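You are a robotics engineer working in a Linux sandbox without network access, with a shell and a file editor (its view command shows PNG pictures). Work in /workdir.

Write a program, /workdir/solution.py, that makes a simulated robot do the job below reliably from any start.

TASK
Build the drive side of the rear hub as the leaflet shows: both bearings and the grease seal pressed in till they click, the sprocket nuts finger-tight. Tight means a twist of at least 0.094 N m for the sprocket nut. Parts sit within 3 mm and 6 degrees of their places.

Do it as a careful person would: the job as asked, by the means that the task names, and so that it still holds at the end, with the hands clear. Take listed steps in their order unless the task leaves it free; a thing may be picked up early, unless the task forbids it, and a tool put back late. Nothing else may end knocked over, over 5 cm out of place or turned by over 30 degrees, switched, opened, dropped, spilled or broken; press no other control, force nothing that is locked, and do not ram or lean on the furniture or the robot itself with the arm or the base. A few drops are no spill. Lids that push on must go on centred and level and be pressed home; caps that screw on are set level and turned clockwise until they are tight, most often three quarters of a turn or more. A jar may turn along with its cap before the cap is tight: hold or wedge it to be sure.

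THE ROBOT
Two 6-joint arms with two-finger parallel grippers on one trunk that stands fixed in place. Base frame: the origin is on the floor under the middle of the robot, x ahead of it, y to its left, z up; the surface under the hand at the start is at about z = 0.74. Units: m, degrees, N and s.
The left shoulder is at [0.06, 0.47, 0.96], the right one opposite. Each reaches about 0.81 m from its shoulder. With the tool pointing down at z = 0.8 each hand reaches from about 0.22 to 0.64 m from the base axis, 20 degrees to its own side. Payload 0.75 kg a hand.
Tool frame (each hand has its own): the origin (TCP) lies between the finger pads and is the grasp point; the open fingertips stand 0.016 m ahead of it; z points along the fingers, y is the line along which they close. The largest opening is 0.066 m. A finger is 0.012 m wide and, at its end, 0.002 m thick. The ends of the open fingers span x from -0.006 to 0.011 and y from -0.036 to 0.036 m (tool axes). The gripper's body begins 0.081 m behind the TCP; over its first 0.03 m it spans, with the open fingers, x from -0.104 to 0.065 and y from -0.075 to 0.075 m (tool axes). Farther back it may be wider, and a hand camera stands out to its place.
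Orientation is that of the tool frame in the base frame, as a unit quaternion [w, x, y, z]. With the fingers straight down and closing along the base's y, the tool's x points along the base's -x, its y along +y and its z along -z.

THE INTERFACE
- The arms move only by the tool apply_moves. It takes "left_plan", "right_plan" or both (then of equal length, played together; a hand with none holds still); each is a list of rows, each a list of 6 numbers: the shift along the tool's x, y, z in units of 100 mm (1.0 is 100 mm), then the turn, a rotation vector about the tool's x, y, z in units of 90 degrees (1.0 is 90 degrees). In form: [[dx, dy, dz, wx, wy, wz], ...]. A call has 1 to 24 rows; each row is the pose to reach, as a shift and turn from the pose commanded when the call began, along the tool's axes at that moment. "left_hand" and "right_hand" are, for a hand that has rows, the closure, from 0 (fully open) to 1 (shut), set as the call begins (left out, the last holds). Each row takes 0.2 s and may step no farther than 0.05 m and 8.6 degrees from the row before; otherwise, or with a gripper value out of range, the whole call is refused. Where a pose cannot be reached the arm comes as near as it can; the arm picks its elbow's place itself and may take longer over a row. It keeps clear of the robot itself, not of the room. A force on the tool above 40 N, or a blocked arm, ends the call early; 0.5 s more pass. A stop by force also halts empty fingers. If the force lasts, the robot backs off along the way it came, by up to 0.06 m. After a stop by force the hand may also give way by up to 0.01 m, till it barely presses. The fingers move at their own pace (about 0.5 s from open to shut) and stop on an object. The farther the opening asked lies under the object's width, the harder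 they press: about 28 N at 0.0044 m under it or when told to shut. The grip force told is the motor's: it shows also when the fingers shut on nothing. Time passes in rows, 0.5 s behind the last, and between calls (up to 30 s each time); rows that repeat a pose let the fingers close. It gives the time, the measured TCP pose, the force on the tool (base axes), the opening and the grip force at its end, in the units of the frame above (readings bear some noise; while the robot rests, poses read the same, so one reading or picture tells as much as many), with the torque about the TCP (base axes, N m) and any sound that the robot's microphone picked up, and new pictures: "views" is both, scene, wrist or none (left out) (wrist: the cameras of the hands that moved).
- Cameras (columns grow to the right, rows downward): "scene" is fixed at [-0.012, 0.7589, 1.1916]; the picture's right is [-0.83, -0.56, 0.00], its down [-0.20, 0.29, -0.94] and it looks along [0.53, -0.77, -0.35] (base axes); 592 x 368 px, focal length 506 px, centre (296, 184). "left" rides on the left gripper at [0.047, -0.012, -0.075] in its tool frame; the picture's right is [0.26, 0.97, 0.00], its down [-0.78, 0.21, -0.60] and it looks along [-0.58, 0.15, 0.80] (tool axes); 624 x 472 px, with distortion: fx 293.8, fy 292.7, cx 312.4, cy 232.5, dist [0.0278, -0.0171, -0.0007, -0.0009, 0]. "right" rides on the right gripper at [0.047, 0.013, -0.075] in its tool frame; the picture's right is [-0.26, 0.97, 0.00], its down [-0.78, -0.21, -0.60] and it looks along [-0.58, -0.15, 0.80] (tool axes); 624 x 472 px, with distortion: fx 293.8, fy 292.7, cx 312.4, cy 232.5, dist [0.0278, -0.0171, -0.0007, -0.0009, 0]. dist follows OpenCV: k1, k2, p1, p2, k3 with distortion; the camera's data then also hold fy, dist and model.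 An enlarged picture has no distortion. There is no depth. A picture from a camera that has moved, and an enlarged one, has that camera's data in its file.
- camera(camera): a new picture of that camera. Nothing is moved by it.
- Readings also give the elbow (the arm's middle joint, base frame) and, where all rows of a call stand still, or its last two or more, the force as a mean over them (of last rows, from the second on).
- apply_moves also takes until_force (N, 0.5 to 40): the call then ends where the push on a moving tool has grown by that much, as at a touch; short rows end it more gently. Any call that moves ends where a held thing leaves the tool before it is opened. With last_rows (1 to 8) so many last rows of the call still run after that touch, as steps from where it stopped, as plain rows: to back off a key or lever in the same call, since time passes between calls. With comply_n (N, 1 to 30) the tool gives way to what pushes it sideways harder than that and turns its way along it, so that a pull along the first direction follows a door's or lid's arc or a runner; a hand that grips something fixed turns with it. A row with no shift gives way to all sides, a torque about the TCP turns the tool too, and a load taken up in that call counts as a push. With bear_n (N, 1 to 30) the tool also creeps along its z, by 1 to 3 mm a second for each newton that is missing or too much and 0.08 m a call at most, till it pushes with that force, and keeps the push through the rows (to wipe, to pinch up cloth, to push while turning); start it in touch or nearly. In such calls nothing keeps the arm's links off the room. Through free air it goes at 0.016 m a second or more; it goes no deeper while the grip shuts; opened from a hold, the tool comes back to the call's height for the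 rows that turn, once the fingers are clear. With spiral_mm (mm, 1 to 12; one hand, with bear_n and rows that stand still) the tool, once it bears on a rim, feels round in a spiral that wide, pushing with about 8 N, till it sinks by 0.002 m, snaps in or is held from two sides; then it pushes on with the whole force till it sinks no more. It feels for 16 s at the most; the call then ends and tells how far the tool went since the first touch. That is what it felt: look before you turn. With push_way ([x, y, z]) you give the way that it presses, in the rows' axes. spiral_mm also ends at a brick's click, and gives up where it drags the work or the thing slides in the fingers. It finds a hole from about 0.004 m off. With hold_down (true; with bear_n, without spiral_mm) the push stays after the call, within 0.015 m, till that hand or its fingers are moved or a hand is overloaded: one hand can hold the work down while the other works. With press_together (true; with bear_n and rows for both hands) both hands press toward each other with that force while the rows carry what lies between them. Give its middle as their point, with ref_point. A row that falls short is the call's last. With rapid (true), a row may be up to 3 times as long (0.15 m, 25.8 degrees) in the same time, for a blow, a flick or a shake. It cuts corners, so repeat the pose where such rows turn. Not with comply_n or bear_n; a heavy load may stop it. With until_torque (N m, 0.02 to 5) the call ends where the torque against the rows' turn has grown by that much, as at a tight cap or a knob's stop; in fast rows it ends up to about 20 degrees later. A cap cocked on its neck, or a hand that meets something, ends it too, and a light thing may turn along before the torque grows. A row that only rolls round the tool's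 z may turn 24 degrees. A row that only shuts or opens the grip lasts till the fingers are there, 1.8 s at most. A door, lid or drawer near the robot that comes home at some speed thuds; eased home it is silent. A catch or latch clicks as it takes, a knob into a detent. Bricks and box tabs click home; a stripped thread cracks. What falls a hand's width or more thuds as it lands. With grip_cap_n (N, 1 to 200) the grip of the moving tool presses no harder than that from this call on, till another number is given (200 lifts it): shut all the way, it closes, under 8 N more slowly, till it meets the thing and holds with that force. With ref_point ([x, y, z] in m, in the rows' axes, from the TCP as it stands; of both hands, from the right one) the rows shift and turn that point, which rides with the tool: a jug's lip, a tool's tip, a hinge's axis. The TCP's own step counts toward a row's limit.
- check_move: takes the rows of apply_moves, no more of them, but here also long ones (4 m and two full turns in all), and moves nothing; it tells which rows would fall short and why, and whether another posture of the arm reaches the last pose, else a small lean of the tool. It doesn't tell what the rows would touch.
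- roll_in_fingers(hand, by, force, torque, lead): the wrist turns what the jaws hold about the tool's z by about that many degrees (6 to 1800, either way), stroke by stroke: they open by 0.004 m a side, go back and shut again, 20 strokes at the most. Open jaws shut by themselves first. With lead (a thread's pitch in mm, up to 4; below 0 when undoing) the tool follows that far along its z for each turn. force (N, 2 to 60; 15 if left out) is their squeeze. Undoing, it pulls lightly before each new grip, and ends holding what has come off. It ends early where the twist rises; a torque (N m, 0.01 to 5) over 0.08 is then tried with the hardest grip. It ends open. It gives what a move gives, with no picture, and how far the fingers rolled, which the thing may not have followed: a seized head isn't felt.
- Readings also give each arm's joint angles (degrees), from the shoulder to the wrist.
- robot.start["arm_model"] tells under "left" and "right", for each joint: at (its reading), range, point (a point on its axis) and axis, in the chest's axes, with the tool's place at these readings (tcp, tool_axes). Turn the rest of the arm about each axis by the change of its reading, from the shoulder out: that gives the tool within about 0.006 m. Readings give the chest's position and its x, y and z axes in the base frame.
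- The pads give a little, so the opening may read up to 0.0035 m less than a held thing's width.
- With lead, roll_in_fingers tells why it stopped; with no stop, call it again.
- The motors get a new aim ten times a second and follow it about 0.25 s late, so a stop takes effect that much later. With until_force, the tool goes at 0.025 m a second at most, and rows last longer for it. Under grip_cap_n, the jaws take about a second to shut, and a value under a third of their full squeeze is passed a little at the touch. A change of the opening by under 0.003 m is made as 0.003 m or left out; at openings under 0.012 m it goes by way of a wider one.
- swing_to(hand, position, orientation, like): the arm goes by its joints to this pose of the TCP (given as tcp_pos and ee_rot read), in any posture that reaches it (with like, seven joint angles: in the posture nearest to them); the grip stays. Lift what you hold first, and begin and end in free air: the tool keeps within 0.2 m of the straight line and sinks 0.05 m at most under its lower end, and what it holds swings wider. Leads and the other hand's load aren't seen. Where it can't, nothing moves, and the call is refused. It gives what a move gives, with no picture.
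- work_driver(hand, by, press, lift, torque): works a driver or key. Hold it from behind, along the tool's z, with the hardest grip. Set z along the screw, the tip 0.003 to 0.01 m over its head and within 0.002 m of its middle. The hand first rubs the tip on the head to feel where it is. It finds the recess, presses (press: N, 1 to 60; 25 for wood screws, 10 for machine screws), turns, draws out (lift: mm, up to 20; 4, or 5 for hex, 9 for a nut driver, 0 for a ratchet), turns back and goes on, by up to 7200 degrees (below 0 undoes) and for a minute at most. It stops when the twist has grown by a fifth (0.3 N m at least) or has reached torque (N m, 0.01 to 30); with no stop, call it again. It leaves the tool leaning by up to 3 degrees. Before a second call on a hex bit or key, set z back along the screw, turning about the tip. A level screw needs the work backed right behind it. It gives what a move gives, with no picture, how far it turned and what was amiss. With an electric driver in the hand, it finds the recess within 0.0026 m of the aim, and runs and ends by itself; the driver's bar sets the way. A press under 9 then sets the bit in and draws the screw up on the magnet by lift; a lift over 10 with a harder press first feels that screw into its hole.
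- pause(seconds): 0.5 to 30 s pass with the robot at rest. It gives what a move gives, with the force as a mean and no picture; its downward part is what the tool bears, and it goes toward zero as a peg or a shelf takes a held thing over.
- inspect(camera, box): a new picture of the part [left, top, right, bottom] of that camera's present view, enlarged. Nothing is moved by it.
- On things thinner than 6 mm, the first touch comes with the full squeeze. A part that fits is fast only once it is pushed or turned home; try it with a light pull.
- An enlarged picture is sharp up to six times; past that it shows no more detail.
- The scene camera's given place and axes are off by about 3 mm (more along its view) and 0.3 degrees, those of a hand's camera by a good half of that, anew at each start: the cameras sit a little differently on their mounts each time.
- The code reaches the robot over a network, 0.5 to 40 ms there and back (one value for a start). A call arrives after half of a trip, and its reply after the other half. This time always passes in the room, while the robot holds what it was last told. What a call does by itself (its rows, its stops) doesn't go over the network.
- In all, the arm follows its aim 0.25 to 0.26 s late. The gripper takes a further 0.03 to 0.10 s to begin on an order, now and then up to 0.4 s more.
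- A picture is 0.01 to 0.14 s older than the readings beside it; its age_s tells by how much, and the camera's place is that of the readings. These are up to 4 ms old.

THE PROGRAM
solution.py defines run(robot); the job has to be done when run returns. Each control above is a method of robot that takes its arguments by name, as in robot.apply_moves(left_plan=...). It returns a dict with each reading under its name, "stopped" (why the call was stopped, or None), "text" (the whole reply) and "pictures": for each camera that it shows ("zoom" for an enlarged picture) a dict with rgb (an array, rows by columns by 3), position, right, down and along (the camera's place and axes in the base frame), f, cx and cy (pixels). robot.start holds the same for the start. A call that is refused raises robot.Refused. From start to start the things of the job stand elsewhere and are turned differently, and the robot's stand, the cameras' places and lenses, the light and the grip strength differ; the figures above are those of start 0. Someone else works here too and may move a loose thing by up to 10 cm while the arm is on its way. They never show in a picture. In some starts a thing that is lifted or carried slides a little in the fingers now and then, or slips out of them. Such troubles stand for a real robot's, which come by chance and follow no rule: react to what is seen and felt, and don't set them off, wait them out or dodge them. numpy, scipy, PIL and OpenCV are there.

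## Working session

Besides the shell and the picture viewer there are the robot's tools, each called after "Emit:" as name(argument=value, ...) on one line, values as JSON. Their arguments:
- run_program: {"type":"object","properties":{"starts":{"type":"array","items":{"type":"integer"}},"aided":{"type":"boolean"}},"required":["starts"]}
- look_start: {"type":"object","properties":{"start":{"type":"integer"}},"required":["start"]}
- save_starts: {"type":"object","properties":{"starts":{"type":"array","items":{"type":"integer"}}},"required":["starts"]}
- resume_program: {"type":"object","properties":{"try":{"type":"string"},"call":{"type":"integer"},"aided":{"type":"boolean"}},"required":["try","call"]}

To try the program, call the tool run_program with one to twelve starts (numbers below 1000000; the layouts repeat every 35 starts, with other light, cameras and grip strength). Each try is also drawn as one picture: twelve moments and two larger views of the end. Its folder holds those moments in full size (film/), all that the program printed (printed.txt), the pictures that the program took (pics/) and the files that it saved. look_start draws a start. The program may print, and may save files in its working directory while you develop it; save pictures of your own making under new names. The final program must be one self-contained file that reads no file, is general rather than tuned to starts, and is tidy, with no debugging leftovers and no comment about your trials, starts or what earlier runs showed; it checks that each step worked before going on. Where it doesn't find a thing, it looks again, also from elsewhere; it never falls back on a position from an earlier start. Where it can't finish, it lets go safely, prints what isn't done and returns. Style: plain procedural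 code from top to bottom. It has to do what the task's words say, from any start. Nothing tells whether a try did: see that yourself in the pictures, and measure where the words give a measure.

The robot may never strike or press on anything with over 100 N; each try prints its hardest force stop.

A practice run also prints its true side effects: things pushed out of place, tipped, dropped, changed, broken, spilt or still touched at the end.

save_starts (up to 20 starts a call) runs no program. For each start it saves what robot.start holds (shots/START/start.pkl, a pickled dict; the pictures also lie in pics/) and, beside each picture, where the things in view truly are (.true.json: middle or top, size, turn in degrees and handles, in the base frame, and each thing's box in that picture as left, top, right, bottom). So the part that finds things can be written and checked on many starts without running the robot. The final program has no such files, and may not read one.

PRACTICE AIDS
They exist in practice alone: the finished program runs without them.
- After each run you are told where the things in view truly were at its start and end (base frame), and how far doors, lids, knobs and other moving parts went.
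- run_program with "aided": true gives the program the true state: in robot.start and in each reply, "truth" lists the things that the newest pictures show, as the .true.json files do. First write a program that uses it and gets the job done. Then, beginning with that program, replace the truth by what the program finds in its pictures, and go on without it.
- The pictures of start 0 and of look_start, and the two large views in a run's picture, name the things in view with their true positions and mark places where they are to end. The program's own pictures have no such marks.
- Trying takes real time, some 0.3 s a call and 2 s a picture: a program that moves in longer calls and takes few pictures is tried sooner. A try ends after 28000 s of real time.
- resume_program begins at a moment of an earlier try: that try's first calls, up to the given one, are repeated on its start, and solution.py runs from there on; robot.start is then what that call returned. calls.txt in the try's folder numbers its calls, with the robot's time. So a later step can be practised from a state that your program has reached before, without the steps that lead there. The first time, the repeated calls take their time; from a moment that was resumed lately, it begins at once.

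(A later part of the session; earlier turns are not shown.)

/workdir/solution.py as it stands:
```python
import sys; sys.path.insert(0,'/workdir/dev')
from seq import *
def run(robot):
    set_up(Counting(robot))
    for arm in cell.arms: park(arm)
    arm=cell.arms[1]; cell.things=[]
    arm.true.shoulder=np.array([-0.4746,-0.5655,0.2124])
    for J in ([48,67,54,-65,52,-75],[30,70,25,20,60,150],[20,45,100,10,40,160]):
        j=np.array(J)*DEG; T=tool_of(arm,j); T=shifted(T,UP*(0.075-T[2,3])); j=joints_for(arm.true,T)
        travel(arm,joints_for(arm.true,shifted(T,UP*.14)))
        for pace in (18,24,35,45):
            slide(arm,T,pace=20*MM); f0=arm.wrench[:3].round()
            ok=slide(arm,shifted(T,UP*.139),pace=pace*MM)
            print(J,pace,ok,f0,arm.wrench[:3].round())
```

View /workdir/pics/m.png

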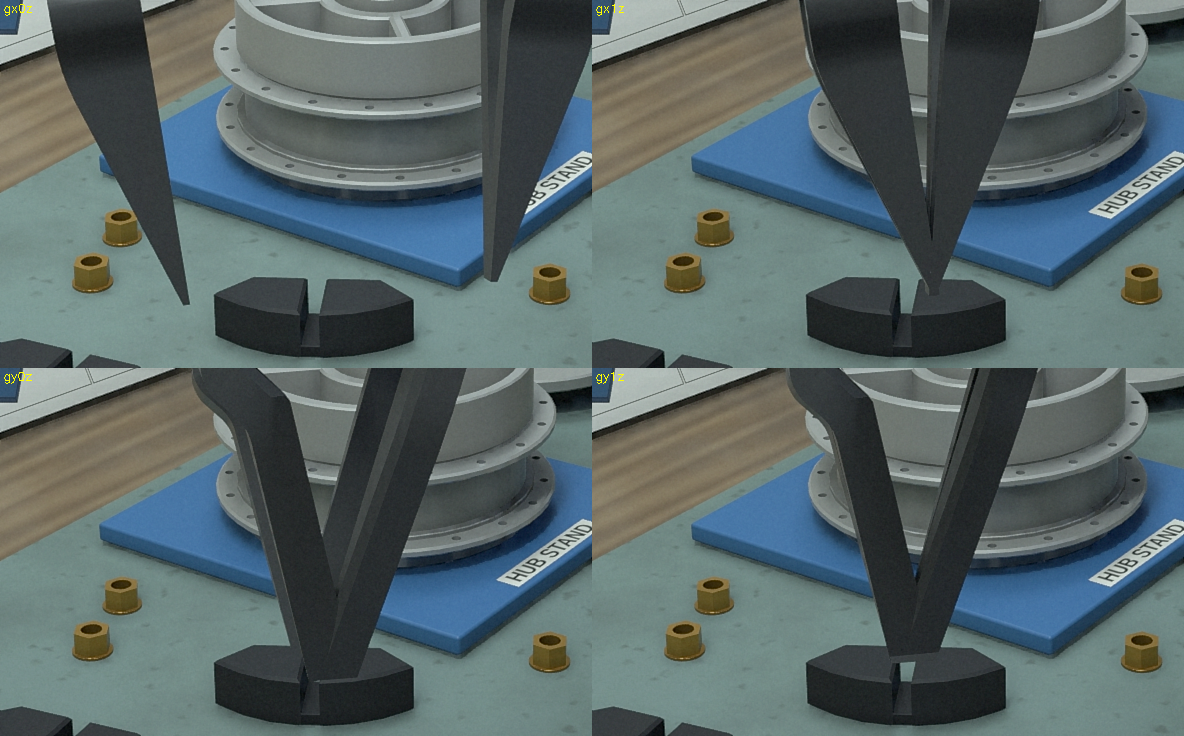

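```bash
cd /workdir; python3 - <<'E'
from PIL import Image
ims=[Image.open(f'runs/007_start0/{n}.png').convert('RGB') for n in ('gx0','gx1','gy0','gd0')]
print(ims[0].size)
out=Image.new('RGB',(1500,1000))
import numpy as np
for k,i in enumerate(ims):
    i=Image.fromarray((255*(np.array(i)/255.)**0.6).astype('uint8'))
    out.paste(i.crop((130,0,460,220)).resize((750,500),Image.LANCZOS),(750*(k%2),500*(k//2)))
out.save('pics/m.png')
E
```

```text
(592, 368)
```

View /workdir/pics/m.png

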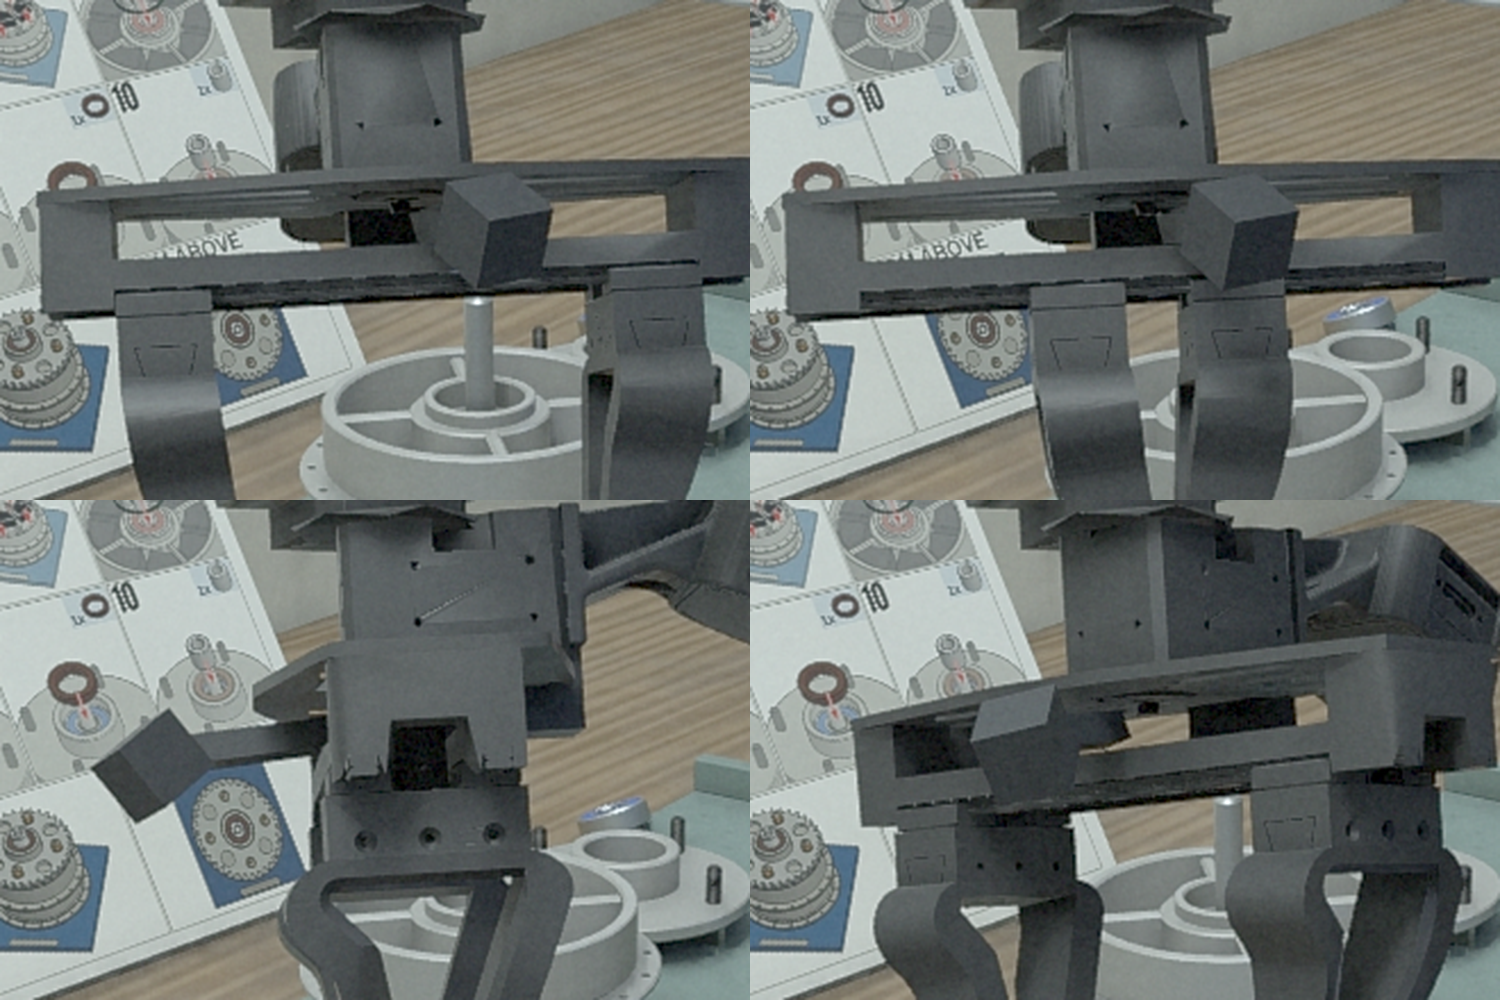

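```bash
cd /workdir; ls; ls src dev; wc -l src/*.py; cat dev/seq.py; cat dev/xl.py; cat build.py; cat head.txt
```

```text
__pycache__
build.py
dev
head.txt
pics
runs
shots
solution.py
src
start0
tools_view.py
dev:
__pycache__
an.py
armsim.py
ba.py
ba2.py
bodyhits.pkl
bore.py
cal.pkl
cal2.pkl
cam.py
det0.py
det1.py
det2.py
det3.py
dv.py
e1.py
ed.py
explib.py
fit1.py
fit2.py
fit3.py
fit4.py
flex.pkl
flex0.py
flex1.py
flex2.py
found0.pkl
found1.pkl
found12.pkl
found13.pkl
found15.pkl
found17.pkl
found18.pkl
found19.pkl
found2.pkl
found3.pkl
found4.pkl
found5.pkl
found9.pkl
hubD.json
hubmodel.py
kin.py
m.py
mnt.py
nutmap.py
nutp.py
nutx.py
ortho.py
pl1.py
pl2.py
pl3.py
pl4.py
plot.py
pock.py
prof.py
rect.py
seq.py
t1.py
t2.py
t3.py
tp.py
xl.py
zoff.py

src:
10_geometry.py
20_shapes.py
30_hand_shape.py
40_vision.py
45_parts.py
50_arm.py
60_motion.py
70_looking.py
72_finding.py
75_planning.py
80_handling.py
85_nuts.py
90_job.py
   101 src/10_geometry.py
   192 src/20_shapes.py
    42 src/30_hand_shape.py
   189 src/40_vision.py
    83 src/45_parts.py
    80 src/50_arm.py
   240 src/60_motion.py
   168 src/70_looking.py
   260 src/72_finding.py
   237 src/75_planning.py
   336 src/80_handling.py
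   117 src/85_nuts.py
   169 src/90_job.py
  2214 total
from tp import *
from dv import goals_for
import xl
def begin(robot,path,truthrun=None,n=None):
    restore(Counting(robot,0),path); cell.robot.n=n or cell.calls; trace(); prepare_grips(); LOG.settles=LOG.grips=False
    if truthrun:
        T,cell.H=pickle.load(open(f'/workdir/runs/{truthrun}/truth.pkl','rb')); cell.things=things_from_truth(T,cell.H)
    if not any(t.kind=='hub' for t in cell.things): cell.hub=SimpleNamespace(kind='hub',pose=ORIGIN,placed=True); cell.things.append(cell.hub)
def peek(arm,kind,r=.07):
    LOG.n+=1; save_view(dv.look(arm,UP*.09,r),f'f{LOG.n:03d}'); print(f'  f{LOG.n:03d} now',truth_now(kind,cell.H))
def steps(a,b):
    for k in range(a,b):
        s=SEATS[k]; t0=time.time(); ok=dv.fit_part(s)
        print('DONE' if ok else 'FAILED',s.kind,[t for t in truth_now(s.kind,cell.H) if abs(t[0][0])<60 and abs(t[0][1])<60],f'{time.time()-t0:.0f}s'); checkpoint(f's{k}')
        if not ok: return False
    return True
def scene_zoom(point,name,half=50):
    v=view_of(cell.robot.start['pictures']['scene']) if 'scene' in cell.robot.start.get('pictures',{}) else getattr(LOG,'scene',None) or view_of(cell.robot.camera(camera='scene')['pictures']['scene'])
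    LOG.scene=v; u=pixels_of(v,point+cell.H); w,h=half,half*368/592
    Image.fromarray(np.asarray(cell.robot.inspect(camera='scene',box=[round(u[0]-w),round(u[1]-h),round(u[0]+w),round(u[1]+h)])['pictures']['zoom']['rgb'])).save(name+'.png')
def side_view(arm,point,name,r=.03):
    save_view(dv.look(arm,point,r),name)
def watch_grips(kind,r=.035):
    g0=dv.grip
    def grip(arm,gap,*a):
        def pk(tag):
            c=carry(tool_of(arm),TIP); LOG.n+=1; save_view(dv.look(arm,c,r),f'g{LOG.n:03d}'); scene_zoom(c,f'h{LOG.n:03d}')
            print(tag,LOG.n,r1(arm.gap),truth_now(kind,cell.H),r1(c))
        if gap==0: pk('open')
        g0(arm,gap,*a)
        if gap==0: pk('shut')
    dv.grip=grip
def watch(robot):
    """wrap the job's steps with reports and checkpoints"""
    fp,ts,fa=dv.fit_part,dv.take_stock,dv.find_again; T0=time.time(); cell.k=getattr(cell,'k',0)
    def clock(): return f"sim {cell.robot.last.get('time_s',0):.0f} real {time.time()-T0:.0f} call {cell.robot.n}"
    def fit_part(s):
        ok=fp(s); print('DONE' if ok else 'FAILED',s.kind,clock(),flush=True); cell.k+=1; cell.calls=cell.robot.n; save_cell(f's{cell.k-1}'); return ok
    def take_stock():
        ok=ts(); print('STOCK',ok,'missing',missing(),clock())
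        print(' | '.join(f'{t.kind} {np.round(middle_of(t.kind,t.pose)/MM).astype(int).tolist()} t{angle_between(t.pose[:3,2],UP)/DEG:.0f} {t.share:.2f}' for t in cell.things[1:]),flush=True)
        cell.calls=cell.robot.n; save_cell('stock'); return ok
    def find_again(t):
        old=list(cell.things); fa(t)
        print('   refound',[f'{x.kind} {r1(middle_of(x.kind,x.pose))} t{angle_between(x.pose[:3,2],UP)/DEG:.0f} {x.share:.2f}' for x in cell.things if not any(x is o for o in old)],clock(),flush=True)
    dv.fit_part,dv.take_stock,dv.find_again=fit_part,take_stock,find_again
def full(robot,seats=None):
    r=Counting(robot); trace(); LOG.settles=LOG.grips=False; LOG.callers={'see_resting','see_held','register','see_placed'}; watch(r)
    if seats is not None: dv.SEATS=seats
    dv.run(r)
def resume(robot,path,a,b):
    begin(robot,path); cell.failures=getattr(cell,'failures',[]); LOG.callers={'see_resting','see_held','register','see_placed'}; cell.k=a; watch(cell.robot)
    for s in SEATS[a:b]:
        if not dv.fit_part(s): break
"""exploration helpers on top of src"""
from dv import *
import dv
NAMES={'distance tube':'tube','hub bearing':'hub bearing','cush rubber':'rubber','sealing ring':'O-ring','flanged sleeve':'sleeve','sprocket carrier':'carrier','carrier bearing':'carrier bearing','grease seal':'seal','axle collar':'collar','rear sprocket':'sprocket','sprocket nut':'nut','bearing driver':'driver'}
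U6=np.r_[[MM]*3,[DEG]*3]
def save_view(view,name,**extra):
    Image.fromarray(view.rgb).save(name+'.png')
    pickle.dump(dict(pose=view.pose,focal=view.focal,centre=view.centre,lens=view.lens,tool=view.tool,gap=view.gap,hand=view.arm.hand,joints=view.joints,mount=view.arm.mount,told=view.arm.told_mount,**extra),open(name+'.pkl','wb'))
def report():
    for a in cell.arms:
        if a.sightings:
            M=np.array([step_between(ORIGIN,tool_of(a,j)@a.mount@s) for j,s,f in a.sightings])
            print(a.hand,len(M),'res',np.round(M.std(0)/U6,2))
def hub_truth(truth):
    return np.r_[np.array([t for t in truth if t['name']=='sealing ring'][0]['centre'][:2])-[.07,.3],.749]
def save_cell(name):
    r=cell.robot; del cell.robot
    pickle.dump(vars(cell),open(name+'.cell','wb')); cell.robot=r
class Counting:
    def __init__(s,robot,n=0): s.r=robot; s.n=n; s.start=robot.start; s.Refused=robot.Refused; s.last=robot.start
    def __getattr__(s,k):
        f=getattr(s.r,k)
        def g(**a):
            s.n+=1; r=f(**a)
            if 'truth' in r or 'time_s' in r and 'truth' not in s.last: s.last=r
            extra=[l for l in r.get('text','').split('\n') if not any(l.startswith(p) for p in ('time_s','left_','right_','left joints','right joints','chest','picture','zoom','camera','stops so far'))and l.strip()]
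            if (extra or r.get('stopped')) and k not in('inspect','camera'): print('  !!',s.n,k,r.get('stopped') or ' | '.join(extra)[:160])
            return r
        return g
def restore(robot,path):
    vars(cell).update(pickle.load(open('/workdir/runs/'+path+'.cell','rb'))); cell.robot=robot
    if not hasattr(cell,'clicks'): cell.clicks=0
    if not hasattr(cell,'mishaps'): cell.mishaps=[]
    for a in cell.arms: a.read_mount=None
# ---- tracing of the src functions
LOG=SimpleNamespace(n=0,fits=True,t0=time.time(),draw=True)
def r1(v,u=MM): return np.round(np.asarray(v)/u,1).tolist()
def trace():
    look0,fit0,settle0,grip0=dv.look,dv.fit,dv.settle,dv.grip
    def fit(views,solids,pose,firm,*a,**k):
        f=fit0(views,solids,pose,firm,*a,**k); nm=[n for n,K in KINDS.items() if K.solids is solids]; nm=nm[0] if nm else 'hub'
        if LOG.fits and sys._getframe(1).f_code.co_name in LOG.callers:
            LOG.n+=1; d=step_between(pose,f.pose); v=views
            (print if LOG.loud else LOG.quiet)(f'  f{LOG.n:03d} {sys._getframe(1).f_code.co_name} {nm} share {f.share:.2f} n{f.count} d {r1(d[:3])} {r1(d[3:],DEG)}')
            if LOG.draw:
                Image.fromarray(overlay(v,[(solids,f.pose,a[0] if a else ())],dot=1)).save(f'f{LOG.n:03d}.png'); save_view(v,f'v{LOG.n:03d}',kind=nm,guess=pose,found=f.pose)
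        return f
    def settle(arm,goal,point=(0,0,.012),*a,**k):
        n=cell.robot.n; m0=miss_of(arm,goal,point); ok=settle0(arm,goal,point,*a,**k); m=miss_of(arm,goal,point)
        if LOG.settles: print(f'  settle {r1(m0[:3])} -> {r1(m[:3])} {r1(m[3:],DEG)} in {cell.robot.n-n}',ok)
        return ok
    def grip(arm,gap,*a,**k):
        r=grip0(arm,gap,*a,**k)
        if LOG.grips: print(f'  grip {gap/MM:.1f} -> {arm.gap/MM:.1f}')
        return r
    dv.fit,dv.settle,dv.grip=fit,settle,grip; globals().update(fit=fit,settle=settle,grip=grip)
LOG.callers={'see_resting','see_held','register','run','see_placed','<listcomp>','best_fit'}; LOG.settles=LOG.grips=True; LOG.loud=False; LOG.quiet=lambda s: open('fits.txt','a').write(s+'\n')
def truth_now(name,H):
    return [(r1(np.array(t['centre'])-H),t['tilt'],t['yaw']) for t in cell.robot.last['truth'] if NAMES.get(t['name'])==name]
def checkpoint(name):
    cell.calls=cell.robot.n; save_cell(name); print('CHECKPOINT',name,cell.robot.n)
import glob,sys
head=open('head.txt').read()
body=''.join(l for f in sorted(glob.glob('src/*.py')) for l in open(f) if not l.rstrip().endswith('#D'))
open(sys.argv[1] if len(sys.argv)>1 else 'solution.py','w').write(head+body)
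"""Builds the drive side of a rear hub with two soft arms and their hand cameras.

The hub is found first and serves to learn the errors of both arms. The loose parts are found by colour and outline.
Each is then measured where it lies, in the hand and at its seat, and is looked at again once it has been let go."""
```

```bash
cd /workdir; cat src/10_geometry.py src/30_hand_shape.py src/45_parts.py src/50_arm.py
```

```text
import itertools
import math
from types import SimpleNamespace

import cv2
import numpy as np
from scipy.spatial import KDTree
from scipy.spatial.transform import Rotation

MM = 0.001
DEG = math.pi / 180
UP = np.array([0.0, 0.0, 1.0])
ORIGIN = np.eye(4)


# ---------------------------------------------------------------- poses (4 x 4 matrices)

def unit(v):
    v = np.asarray(v, float)
    return v / (np.linalg.norm(v, axis=-1, keepdims=True) + 1e-12)


def turn(vector):
    return cv2.Rodrigues(np.array(vector, float))[0]


def spin(axis, angles):
    """Rotation matrices about the y (1) or z (2) axis, for any array of angles."""
    i, j = (2, 0) if axis == 1 else (0, 1)
    result = np.zeros(np.shape(angles) + (3, 3))
    result[..., axis, axis] = 1
    result[..., i, i] = result[..., j, j] = np.cos(angles)
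    result[..., j, i] = np.sin(angles)
    result[..., i, j] = -result[..., j, i]
    return result


def turn_vector(rotation):
    return Rotation.from_matrix(rotation).as_rotvec()


def pose_of(position=(0, 0, 0), rotation=None):
    pose = np.eye(4)
    pose[:3, 3] = position
    if rotation is not None:
        pose[:3, :3] = rotation
    return pose


def inverse(pose):
    return pose_of(-pose[:3, :3].T @ pose[:3, 3], pose[:3, :3].T)


def carry(pose, points):
    return np.asarray(points) @ pose[:3, :3].T + pose[:3, 3]


def shifted(pose, shift):
    return pose_of(pose[:3, 3] + shift, pose[:3, :3])


def nudged(pose, step):
    """The pose shifted by step[:3] and turned about its own origin by step[3:], in outer axes."""
    return pose_of(pose[:3, 3] + step[:3], turn(step[3:]) @ pose[:3, :3])


def step_between(start, end):
    return np.r_[end[:3, 3] - start[:3, 3], turn_vector(end[:3, :3] @ start[:3, :3].T)]


def turn_onto(a, b):
    """The smallest rotation that takes direction a to direction b."""
    axis = np.cross(a, b)
    if np.linalg.norm(axis) < 1e-9:
        axis = np.cross(a, [0.6, 0.8, 0.1])
    return turn(unit(axis) * angle_between(a, b))


def angle_between(a, b):
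    return math.atan2(np.linalg.norm(np.cross(a, b)), float(np.dot(a, b)))


def wrapped(angle, period=2 * math.pi):
    return (angle + period / 2) % period - period / 2


def heading(angle):
    return np.array([math.cos(angle), math.sin(angle), 0.0])


def bearing_of(vector):
    return math.atan2(vector[1], vector[0])


def cross_matrix(v):
    return np.array([[0, -v[2], v[1]], [v[2], 0, -v[0]], [-v[1], v[0], 0]])


def lever(offset):
    """Takes a shift and turn about one point to the same motion about another that lies `offset` away."""
    return np.block([[np.eye(3), -cross_matrix(offset)], [np.zeros((3, 3)), np.eye(3)]])


# Cross-sections of a finger in the tool's frame: z, least x, most x, inner y, outer y (from the finger's tip).
FINGER = np.array([(16, -3.5, 8.5, 0, 2), (0, -8, 12, 1, 8.5), (-20, -14.5, 16, 3, 16.5), (-36, -20, 20, 4.5, 23),
                   (-43, -23, 26, 5.2, 25), (-52, -25, 28, 6, 26), (-72, -22, 22, 4, 25)]) * MM


def finger_sections(gap):
    """The corners of those cross-sections, by finger, section and corner."""
    return np.array([[[(x, side * (gap / 2 + y), z) for x in (x0, x1) for y in (y0, y1)]
                      for z, x0, x1, y0, y1 in FINGER] for side in (-1, 1)])


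def mask_fingers(view, tool, gap):
    margin = 2 * round(view.focal[0] * 0.008) + 1
    for finger in pixels_of(view, carry(tool, finger_sections(gap))):
        for near, far in zip(finger, finger[1:]):
            hull = cv2.convexHull(np.round(np.clip(np.vstack([near, far]), -9000, 9000)).astype(np.int32))
            cv2.fillConvexPoly(view.blind, hull, 1)
            cv2.polylines(view.blind, [hull], True, 1, margin)


def hand_balls():
    """Balls (x, y, z, radius) that fill one finger, measured from its tip's inner face, and the hand's body."""
    finger = []
    for z in np.array([16, 13.5, 11, 8, 4, 0, -5, -10, -16, -22, -29, -36, -43, -52, -62, -72]) * MM:
        x0, x1, y0, y1 = (np.interp(-z, -FINGER[:, 0], column) for column in FINGER.T[1:])
        finger += [(x, y, z, max(0.0, -0.04 * z)) for x in np.linspace(x0, x1, 5) for y in (y0, y1)]
    body = [(x, y, z, 13) for x in (-16, 16) for y in np.linspace(-67, 67, 9) for z in (-86, -102)]
    body += [(56, y, -85, 18) for y in (-13, 0, 13)]
    body += [(x, y, z, 14) for x, z in ((-58, -118), (-75, -113), (-92, -108), (-102, -121)) for y in (-14, 0, 14)]
    body += [(0, 0, z, 45) for z in (-135, -170, -205)]
    return np.array(finger), np.array(body) * MM


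FINGER_BALLS, BODY_BALLS = hand_balls()


def hand_cloud(gap):
    """The balls of the whole hand, for one opening or an array of them."""
    finger = FINGER_BALLS + np.multiply.outer(gap, [[0, 0.5, 0, 0]])
    return np.concatenate([finger, finger * [1, -1, 1, 1], BODY_BALLS + 0 * finger[..., :1, :]], -2)


# ---------------------------------------------------------------- the hub, its tray and the parts

HUB = [lathe([(0, 50), (6, 50), (6, 127.5), (4.5, 129), (0, 129)]),
       lathe([(10.3, 19.5), (75, 19.5), (75, 22.5), (62.5, 22.5), (62.5, 53), (75, 53), (75, 56), (65, 56), (65, 83.3),
              (64.3, 84), (60.1, 84), (58.9, 82.8), (58.9, 61), (29, 61), (29, 79), (28, 80), (23, 80), (23, 85.4),
              (22.3, 86.1), (19.7, 86.1), (18.7, 85.1), (18.7, 74), (11.3, 74), (10.3, 73)]),
       prism(rectangle(-95, 95, -85, 85), 0, 9.7, spacing=4.1)]
HUB += [prism(rectangle(27, 61, -3.05, 3.05, (45 + 90 * k) * DEG), 61, 81, spacing=2.3, bevel=1.5) for k in range(4)]
SLAB = [prism(rectangle(-189.8, 119.8, -389.9, 389.9), -9, 0, spacing=3.1)]
TRAY = [prism(rectangle(-189.8, 119.8, y, y + 11.5), 0, 19.3, spacing=3.1) for y in (378.4, -389.9)]
TRAY += [lathe([(0, 0), (25.5, 0), (25.5, 14.2), (22.5, 14.2), (22.5, 16), (0, 16)], 70, 300)]
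PROPS = [lathe([(31, 0), (48, 0), (48, 9.8), (31, 9.8)], -107, -270)]
TABLE = -9 * MM
TABLE_EDGE = -232 * MM
STUDS = [50 * heading(k * 90 * DEG)[:2] for k in range(4)]
RUBBER_HALF = np.array([(-13.55, 3.6), (14, 3.6), (11.9, 15.9), (7.4, 27.1), (0, 37.9), (-13.55, 24.8)])
TEETH = [(radius * heading((k + share) * 2 * math.pi / 34))[:2] for k in range(34)
         for share, radius in ((-0.08, 72.2), (0.08, 72.2), (0.3, 65.5), (0.5, 64.5), (0.7, 65.5))]


def bearing_solids(inner, outer, shield):
    return [lathe([(inner + 0.7, 0), (shield[0], 0), (shield[1], 0), (outer - 0.8, 0), (outer, 0.8), (outer, 11.2),
                   (outer - 0.8, 12), (shield[1], 12), (shield[0], 12), (inner + 0.7, 12), (inner, 11.3), (inner, 0.7)])]


def kind_of(solids, mass, spots=((0, 0),), top=None, folds=0, flips=False):
    """`spots` are places on a part's top for a fingertip to push on, and `folds` is the number of turns about its
    axis that leave it the same, 0 for a round one."""
    points = np.vstack([solid.points for solid in solids])
    skin = points[np.unique(np.round(points / (2.5 * MM)), axis=0, return_index=True)[1]]
    height, radius = points[:, 2].max(), np.hypot(*points.T[:2]).max()
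    return SimpleNamespace(solids=solids, mass=mass, folds=folds, flips=flips, skin=skin, height=height, radius=radius,
                           reach=math.hypot(radius, height / 2),
                           spots=np.c_[np.array(spots) * MM, np.full(len(spots), top * MM if top else height)])


KINDS = {
    "hub": kind_of(HUB, 1.0, folds=1),
    "tube": kind_of([lathe(ring_profile(6.2, 9.75, 0, 46.5, 1, 0.8))], 0.06, polygon(8.3, 12), flips=True),
    "hub bearing": kind_of(bearing_solids(6.15, 18.5, (9, 15.65)), 0.06, polygon(14, 12), flips=True),
    "rubber": kind_of([prism(RUBBER_HALF, 1.1, 20, 1.4, 1.15),
                       prism(RUBBER_HALF[::-1] * [1, -1], 1.1, 20, 1.4, 1.15),
                       prism(rectangle(-12.2, 12.6, -3.6, 3.6), 0, 4.6)], 0.03,
                      [(x, side * y) for x, y in ((-8, 11), (7, 10), (-8, 22), (2, 25)) for side in (-1, 1)], folds=1),
    "O-ring": kind_of([cord_ring(25, 1.5)], 0.002, polygon(25.5, 16), flips=True),
    "sleeve": kind_of([lathe([(6.65, 0), (11.2, 0), (11.5, 0.3), (11.5, 2.5), (8.3, 2.5), (8.3, 13.7), (7.5, 14.5),
                              (6.65, 14.5), (6.25, 14.1), (6.25, 0.4)])], 0.015, polygon(7.6, 12)),
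    "carrier": kind_of([lathe([(16, 17.3), (62.5, 17.3), (62.5, 20.6), (61.5, 21.6), (26.9, 21.6), (26.9, 38.2),
                               (26.4, 38.7), (20.2, 38.7), (20.2, 19.7), (16, 19.7)])]
                       + [lathe([(0, 21.6), (3.8, 21.6), (3.8, 39.2), (3, 40), (0, 40)], *stud) for stud in STUDS]
                       + [prism(rectangle(32, 57, -3, 3, k * 90 * DEG), 0, 17.3, spacing=4) for k in range(4)], 0.25,
                       polygon(50, 8, 22.5 * DEG), 21.6, folds=4),
    "carrier bearing": kind_of(bearing_solids(8.55, 20, (11.2, 17.35)), 0.065, polygon(14.5, 12), flips=True),
    "seal": kind_of([lathe(ring_profile(12.4, 20, 0, 7.7, 1.2, 0.4))], 0.008, polygon(16.5, 12), flips=True),
    "collar": kind_of([lathe(ring_profile(6.2, 12, 0, 20, 1, 1))], 0.05, polygon(9.3, 12), flips=True),
    "sprocket": kind_of([prism(TEETH, 0, 5.9, spacing=3.7, holes=[polygon(27.7, 40)] + [
        polygon(4.4, 12, middle=stud) for stud in STUDS] + [
        polygon(11.3, 24, middle=49 * heading((45 + k * 90) * DEG)[:2]) for k in range(4)])], 0.3,
                        polygon(58, 8, 20 * DEG), folds=2),
    "nut": kind_of([lathe([(4.3, 0), (8.15, 0), (8.15, 1.2), (4.3, 1.2)]),
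                    prism(polygon(7.5, 6), 1.2, 10, 0.9, holes=[polygon(4.3, 20)])], 0.008, folds=6),
    "driver": kind_of([lathe([(0, 0), (18, 0), (18, 51), (21, 51), (21, 60), (19, 62), (0, 62)])], 0.08),
}
# A nut's thin flange doesn't keep it from lying level on one of its flats.
KINDS["nut"].skin = KINDS["nut"].skin[np.hypot(*KINDS["nut"].skin.T[:2]) < 7.6 * MM]


def middle_of(kind, pose):
    return carry(pose, UP * KINDS[kind].height / 2)


def obstacles(*ignored):
    return [(TRAY + PROPS, ORIGIN)] + [(KINDS[thing.kind].solids, thing.pose) for thing in cell.things
                                       if not any(thing is other for other in ignored)]


def floor_under(points, margin=0.0):
    """The height of the tray or the table under each point."""
    corners = SLAB[0].corners
    inside = (points[..., :2] > corners.min(0) - margin) & (points[..., :2] < corners.max(0) + margin)
    return np.where(inside.all(-1), 0.0, TABLE)


# ---------------------------------------------------------------- the arms' geometry
# An arm has two chains: `told` gives poses as the robot reads them, and `true` gives them in the frame of the
# work, whose origin lies on the tray under the hub's spindle.

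HANDS = ("left", "right")
LOW_JOINTS = np.array([-120, -60, 12, -165, 14, -166]) * DEG
HIGH_JOINTS = np.array([120, 82.5, 150, 165, 121, 166]) * DEG


def links_of(chain, joints):
    """Elbow, wrist, tool pose and joint axes. The joints are waist, shoulder, elbow, forearm, wrist and hand."""
    waist, shoulder, elbow, forearm, wrist, hand = np.moveaxis(joints + chain.offsets, -1, 0)
    plane = chain.axes @ spin(2, waist)
    upper, lower = plane @ spin(1, shoulder), plane @ spin(1, shoulder + elbow)
    rolled = lower @ spin(2, forearm)
    tool = np.zeros(plane.shape[:-2] + (4, 4))
    tool[..., :3, :3] = rolled @ spin(1, wrist) @ spin(2, hand)
    at_elbow = chain.shoulder + chain.lengths[0] * upper[..., 2]
    at_wrist = at_elbow + chain.lengths[1] * lower[..., 2]
    tool[..., :3, 3] = at_wrist + chain.lengths[2] * tool[..., :3, 2]
    tool[..., 3, 3] = 1
    axes = np.stack([plane[..., 2], plane[..., 1], plane[..., 1], lower[..., 2], rolled[..., 1], tool[..., :3, 2]], -2)
    return at_elbow, at_wrist, tool, axes


def tool_at(chain, joints):
    return links_of(chain, joints)[2]


def jacobian(chain, joints, point=None):
    """Shift (of the TCP or another point of the hand) and turn per turn of each joint."""
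    elbow, wrist, tool, axes = links_of(chain, joints)
    pivots = np.array([chain.shoulder, chain.shoulder, elbow, wrist, wrist, wrist])
    return np.c_[np.cross(axes, (tool[:3, 3] if point is None else point) - pivots), axes].T


def joints_for(chain, tools):
    """The joint angles for any array of tool poses; out of reach they leave the joints' ranges."""
    upper, lower, hand = chain.lengths
    reach = (tools[..., :3, 3] - hand * tools[..., :3, 2] - chain.shoulder) @ chain.axes
    waist = np.arctan2(reach[..., 1], reach[..., 0])
    elbow = np.arccos(np.clip(((reach ** 2).sum(-1) - upper ** 2 - lower ** 2) / (2 * upper * lower), -1, 1))
    shoulder = (np.arctan2(np.hypot(reach[..., 0], reach[..., 1]), reach[..., 2])
                - np.arctan2(lower * np.sin(elbow), upper + lower * np.cos(elbow)))
    rest = np.swapaxes(chain.axes @ spin(2, waist) @ spin(1, shoulder + elbow), -1, -2) @ tools[..., :3, :3]
    return np.stack([waist, shoulder, elbow, np.arctan2(rest[..., 1, 2], rest[..., 0, 2]),
                     np.arccos(np.clip(rest[..., 2, 2], -1, 1)), np.arctan2(rest[..., 2, 1], -rest[..., 2, 0])],
                    -1) - chain.offsets


def joint_margin(joints):
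    """How far the joints are from their ends; a degree at the shoulder, with its long lever, counts for more."""
    return (np.minimum(joints - LOW_JOINTS, HIGH_JOINTS - joints) * [1, 3, 1, 1, 1, 1]).min(-1)


def read_pose(reply, hand):
    w, x, y, z = reply[hand + "_ee_rot"]
    return pose_of(reply[hand + "_tcp_pos"], Rotation.from_quat([x, y, z, w]).as_matrix())


def new_arm(start, hand):
    model = start["arm_model"][hand]
    points = np.array(model["point"] + [model["tcp"]])[[1, 3, 5, 7]] + start["chest position"]
    told = SimpleNamespace(axes=np.eye(3), shoulder=points[0], offsets=np.zeros(6),
                           lengths=np.linalg.norm(np.diff(points, axis=0), axis=1))
    joints = joints_for(told, pose_of(points[-1], Rotation.from_matrix(np.array(model["tool_axes"]).T).as_matrix()))
    signs = np.sign((links_of(told, joints)[3] * np.delete(model["axis"], 2, 0)).sum(1))
    return SimpleNamespace(hand=hand, told=told, true=SimpleNamespace(**vars(told)), signs=signs,
                           zeros=joints - signs * np.delete(model["at"], 2) * DEG)


def read_joints(arm, reply):
    """The joint angles, refined by the finer reading of the tool's pose."""
    joints = arm.zeros + arm.signs * np.delete(reply[arm.hand + "_joint angles"], 2) * DEG
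    weights = np.r_[np.ones(3) / (0.1 * MM), np.ones(3) / (0.05 * DEG)]
    slopes = jacobian(arm.told, joints) * weights[:, None]
    miss = step_between(tool_at(arm.told, joints), read_pose(reply, arm.hand)) * weights
    return joints + np.linalg.solve(slopes.T @ slopes + np.eye(6) / (0.035 * DEG) ** 2, slopes.T @ miss)
```

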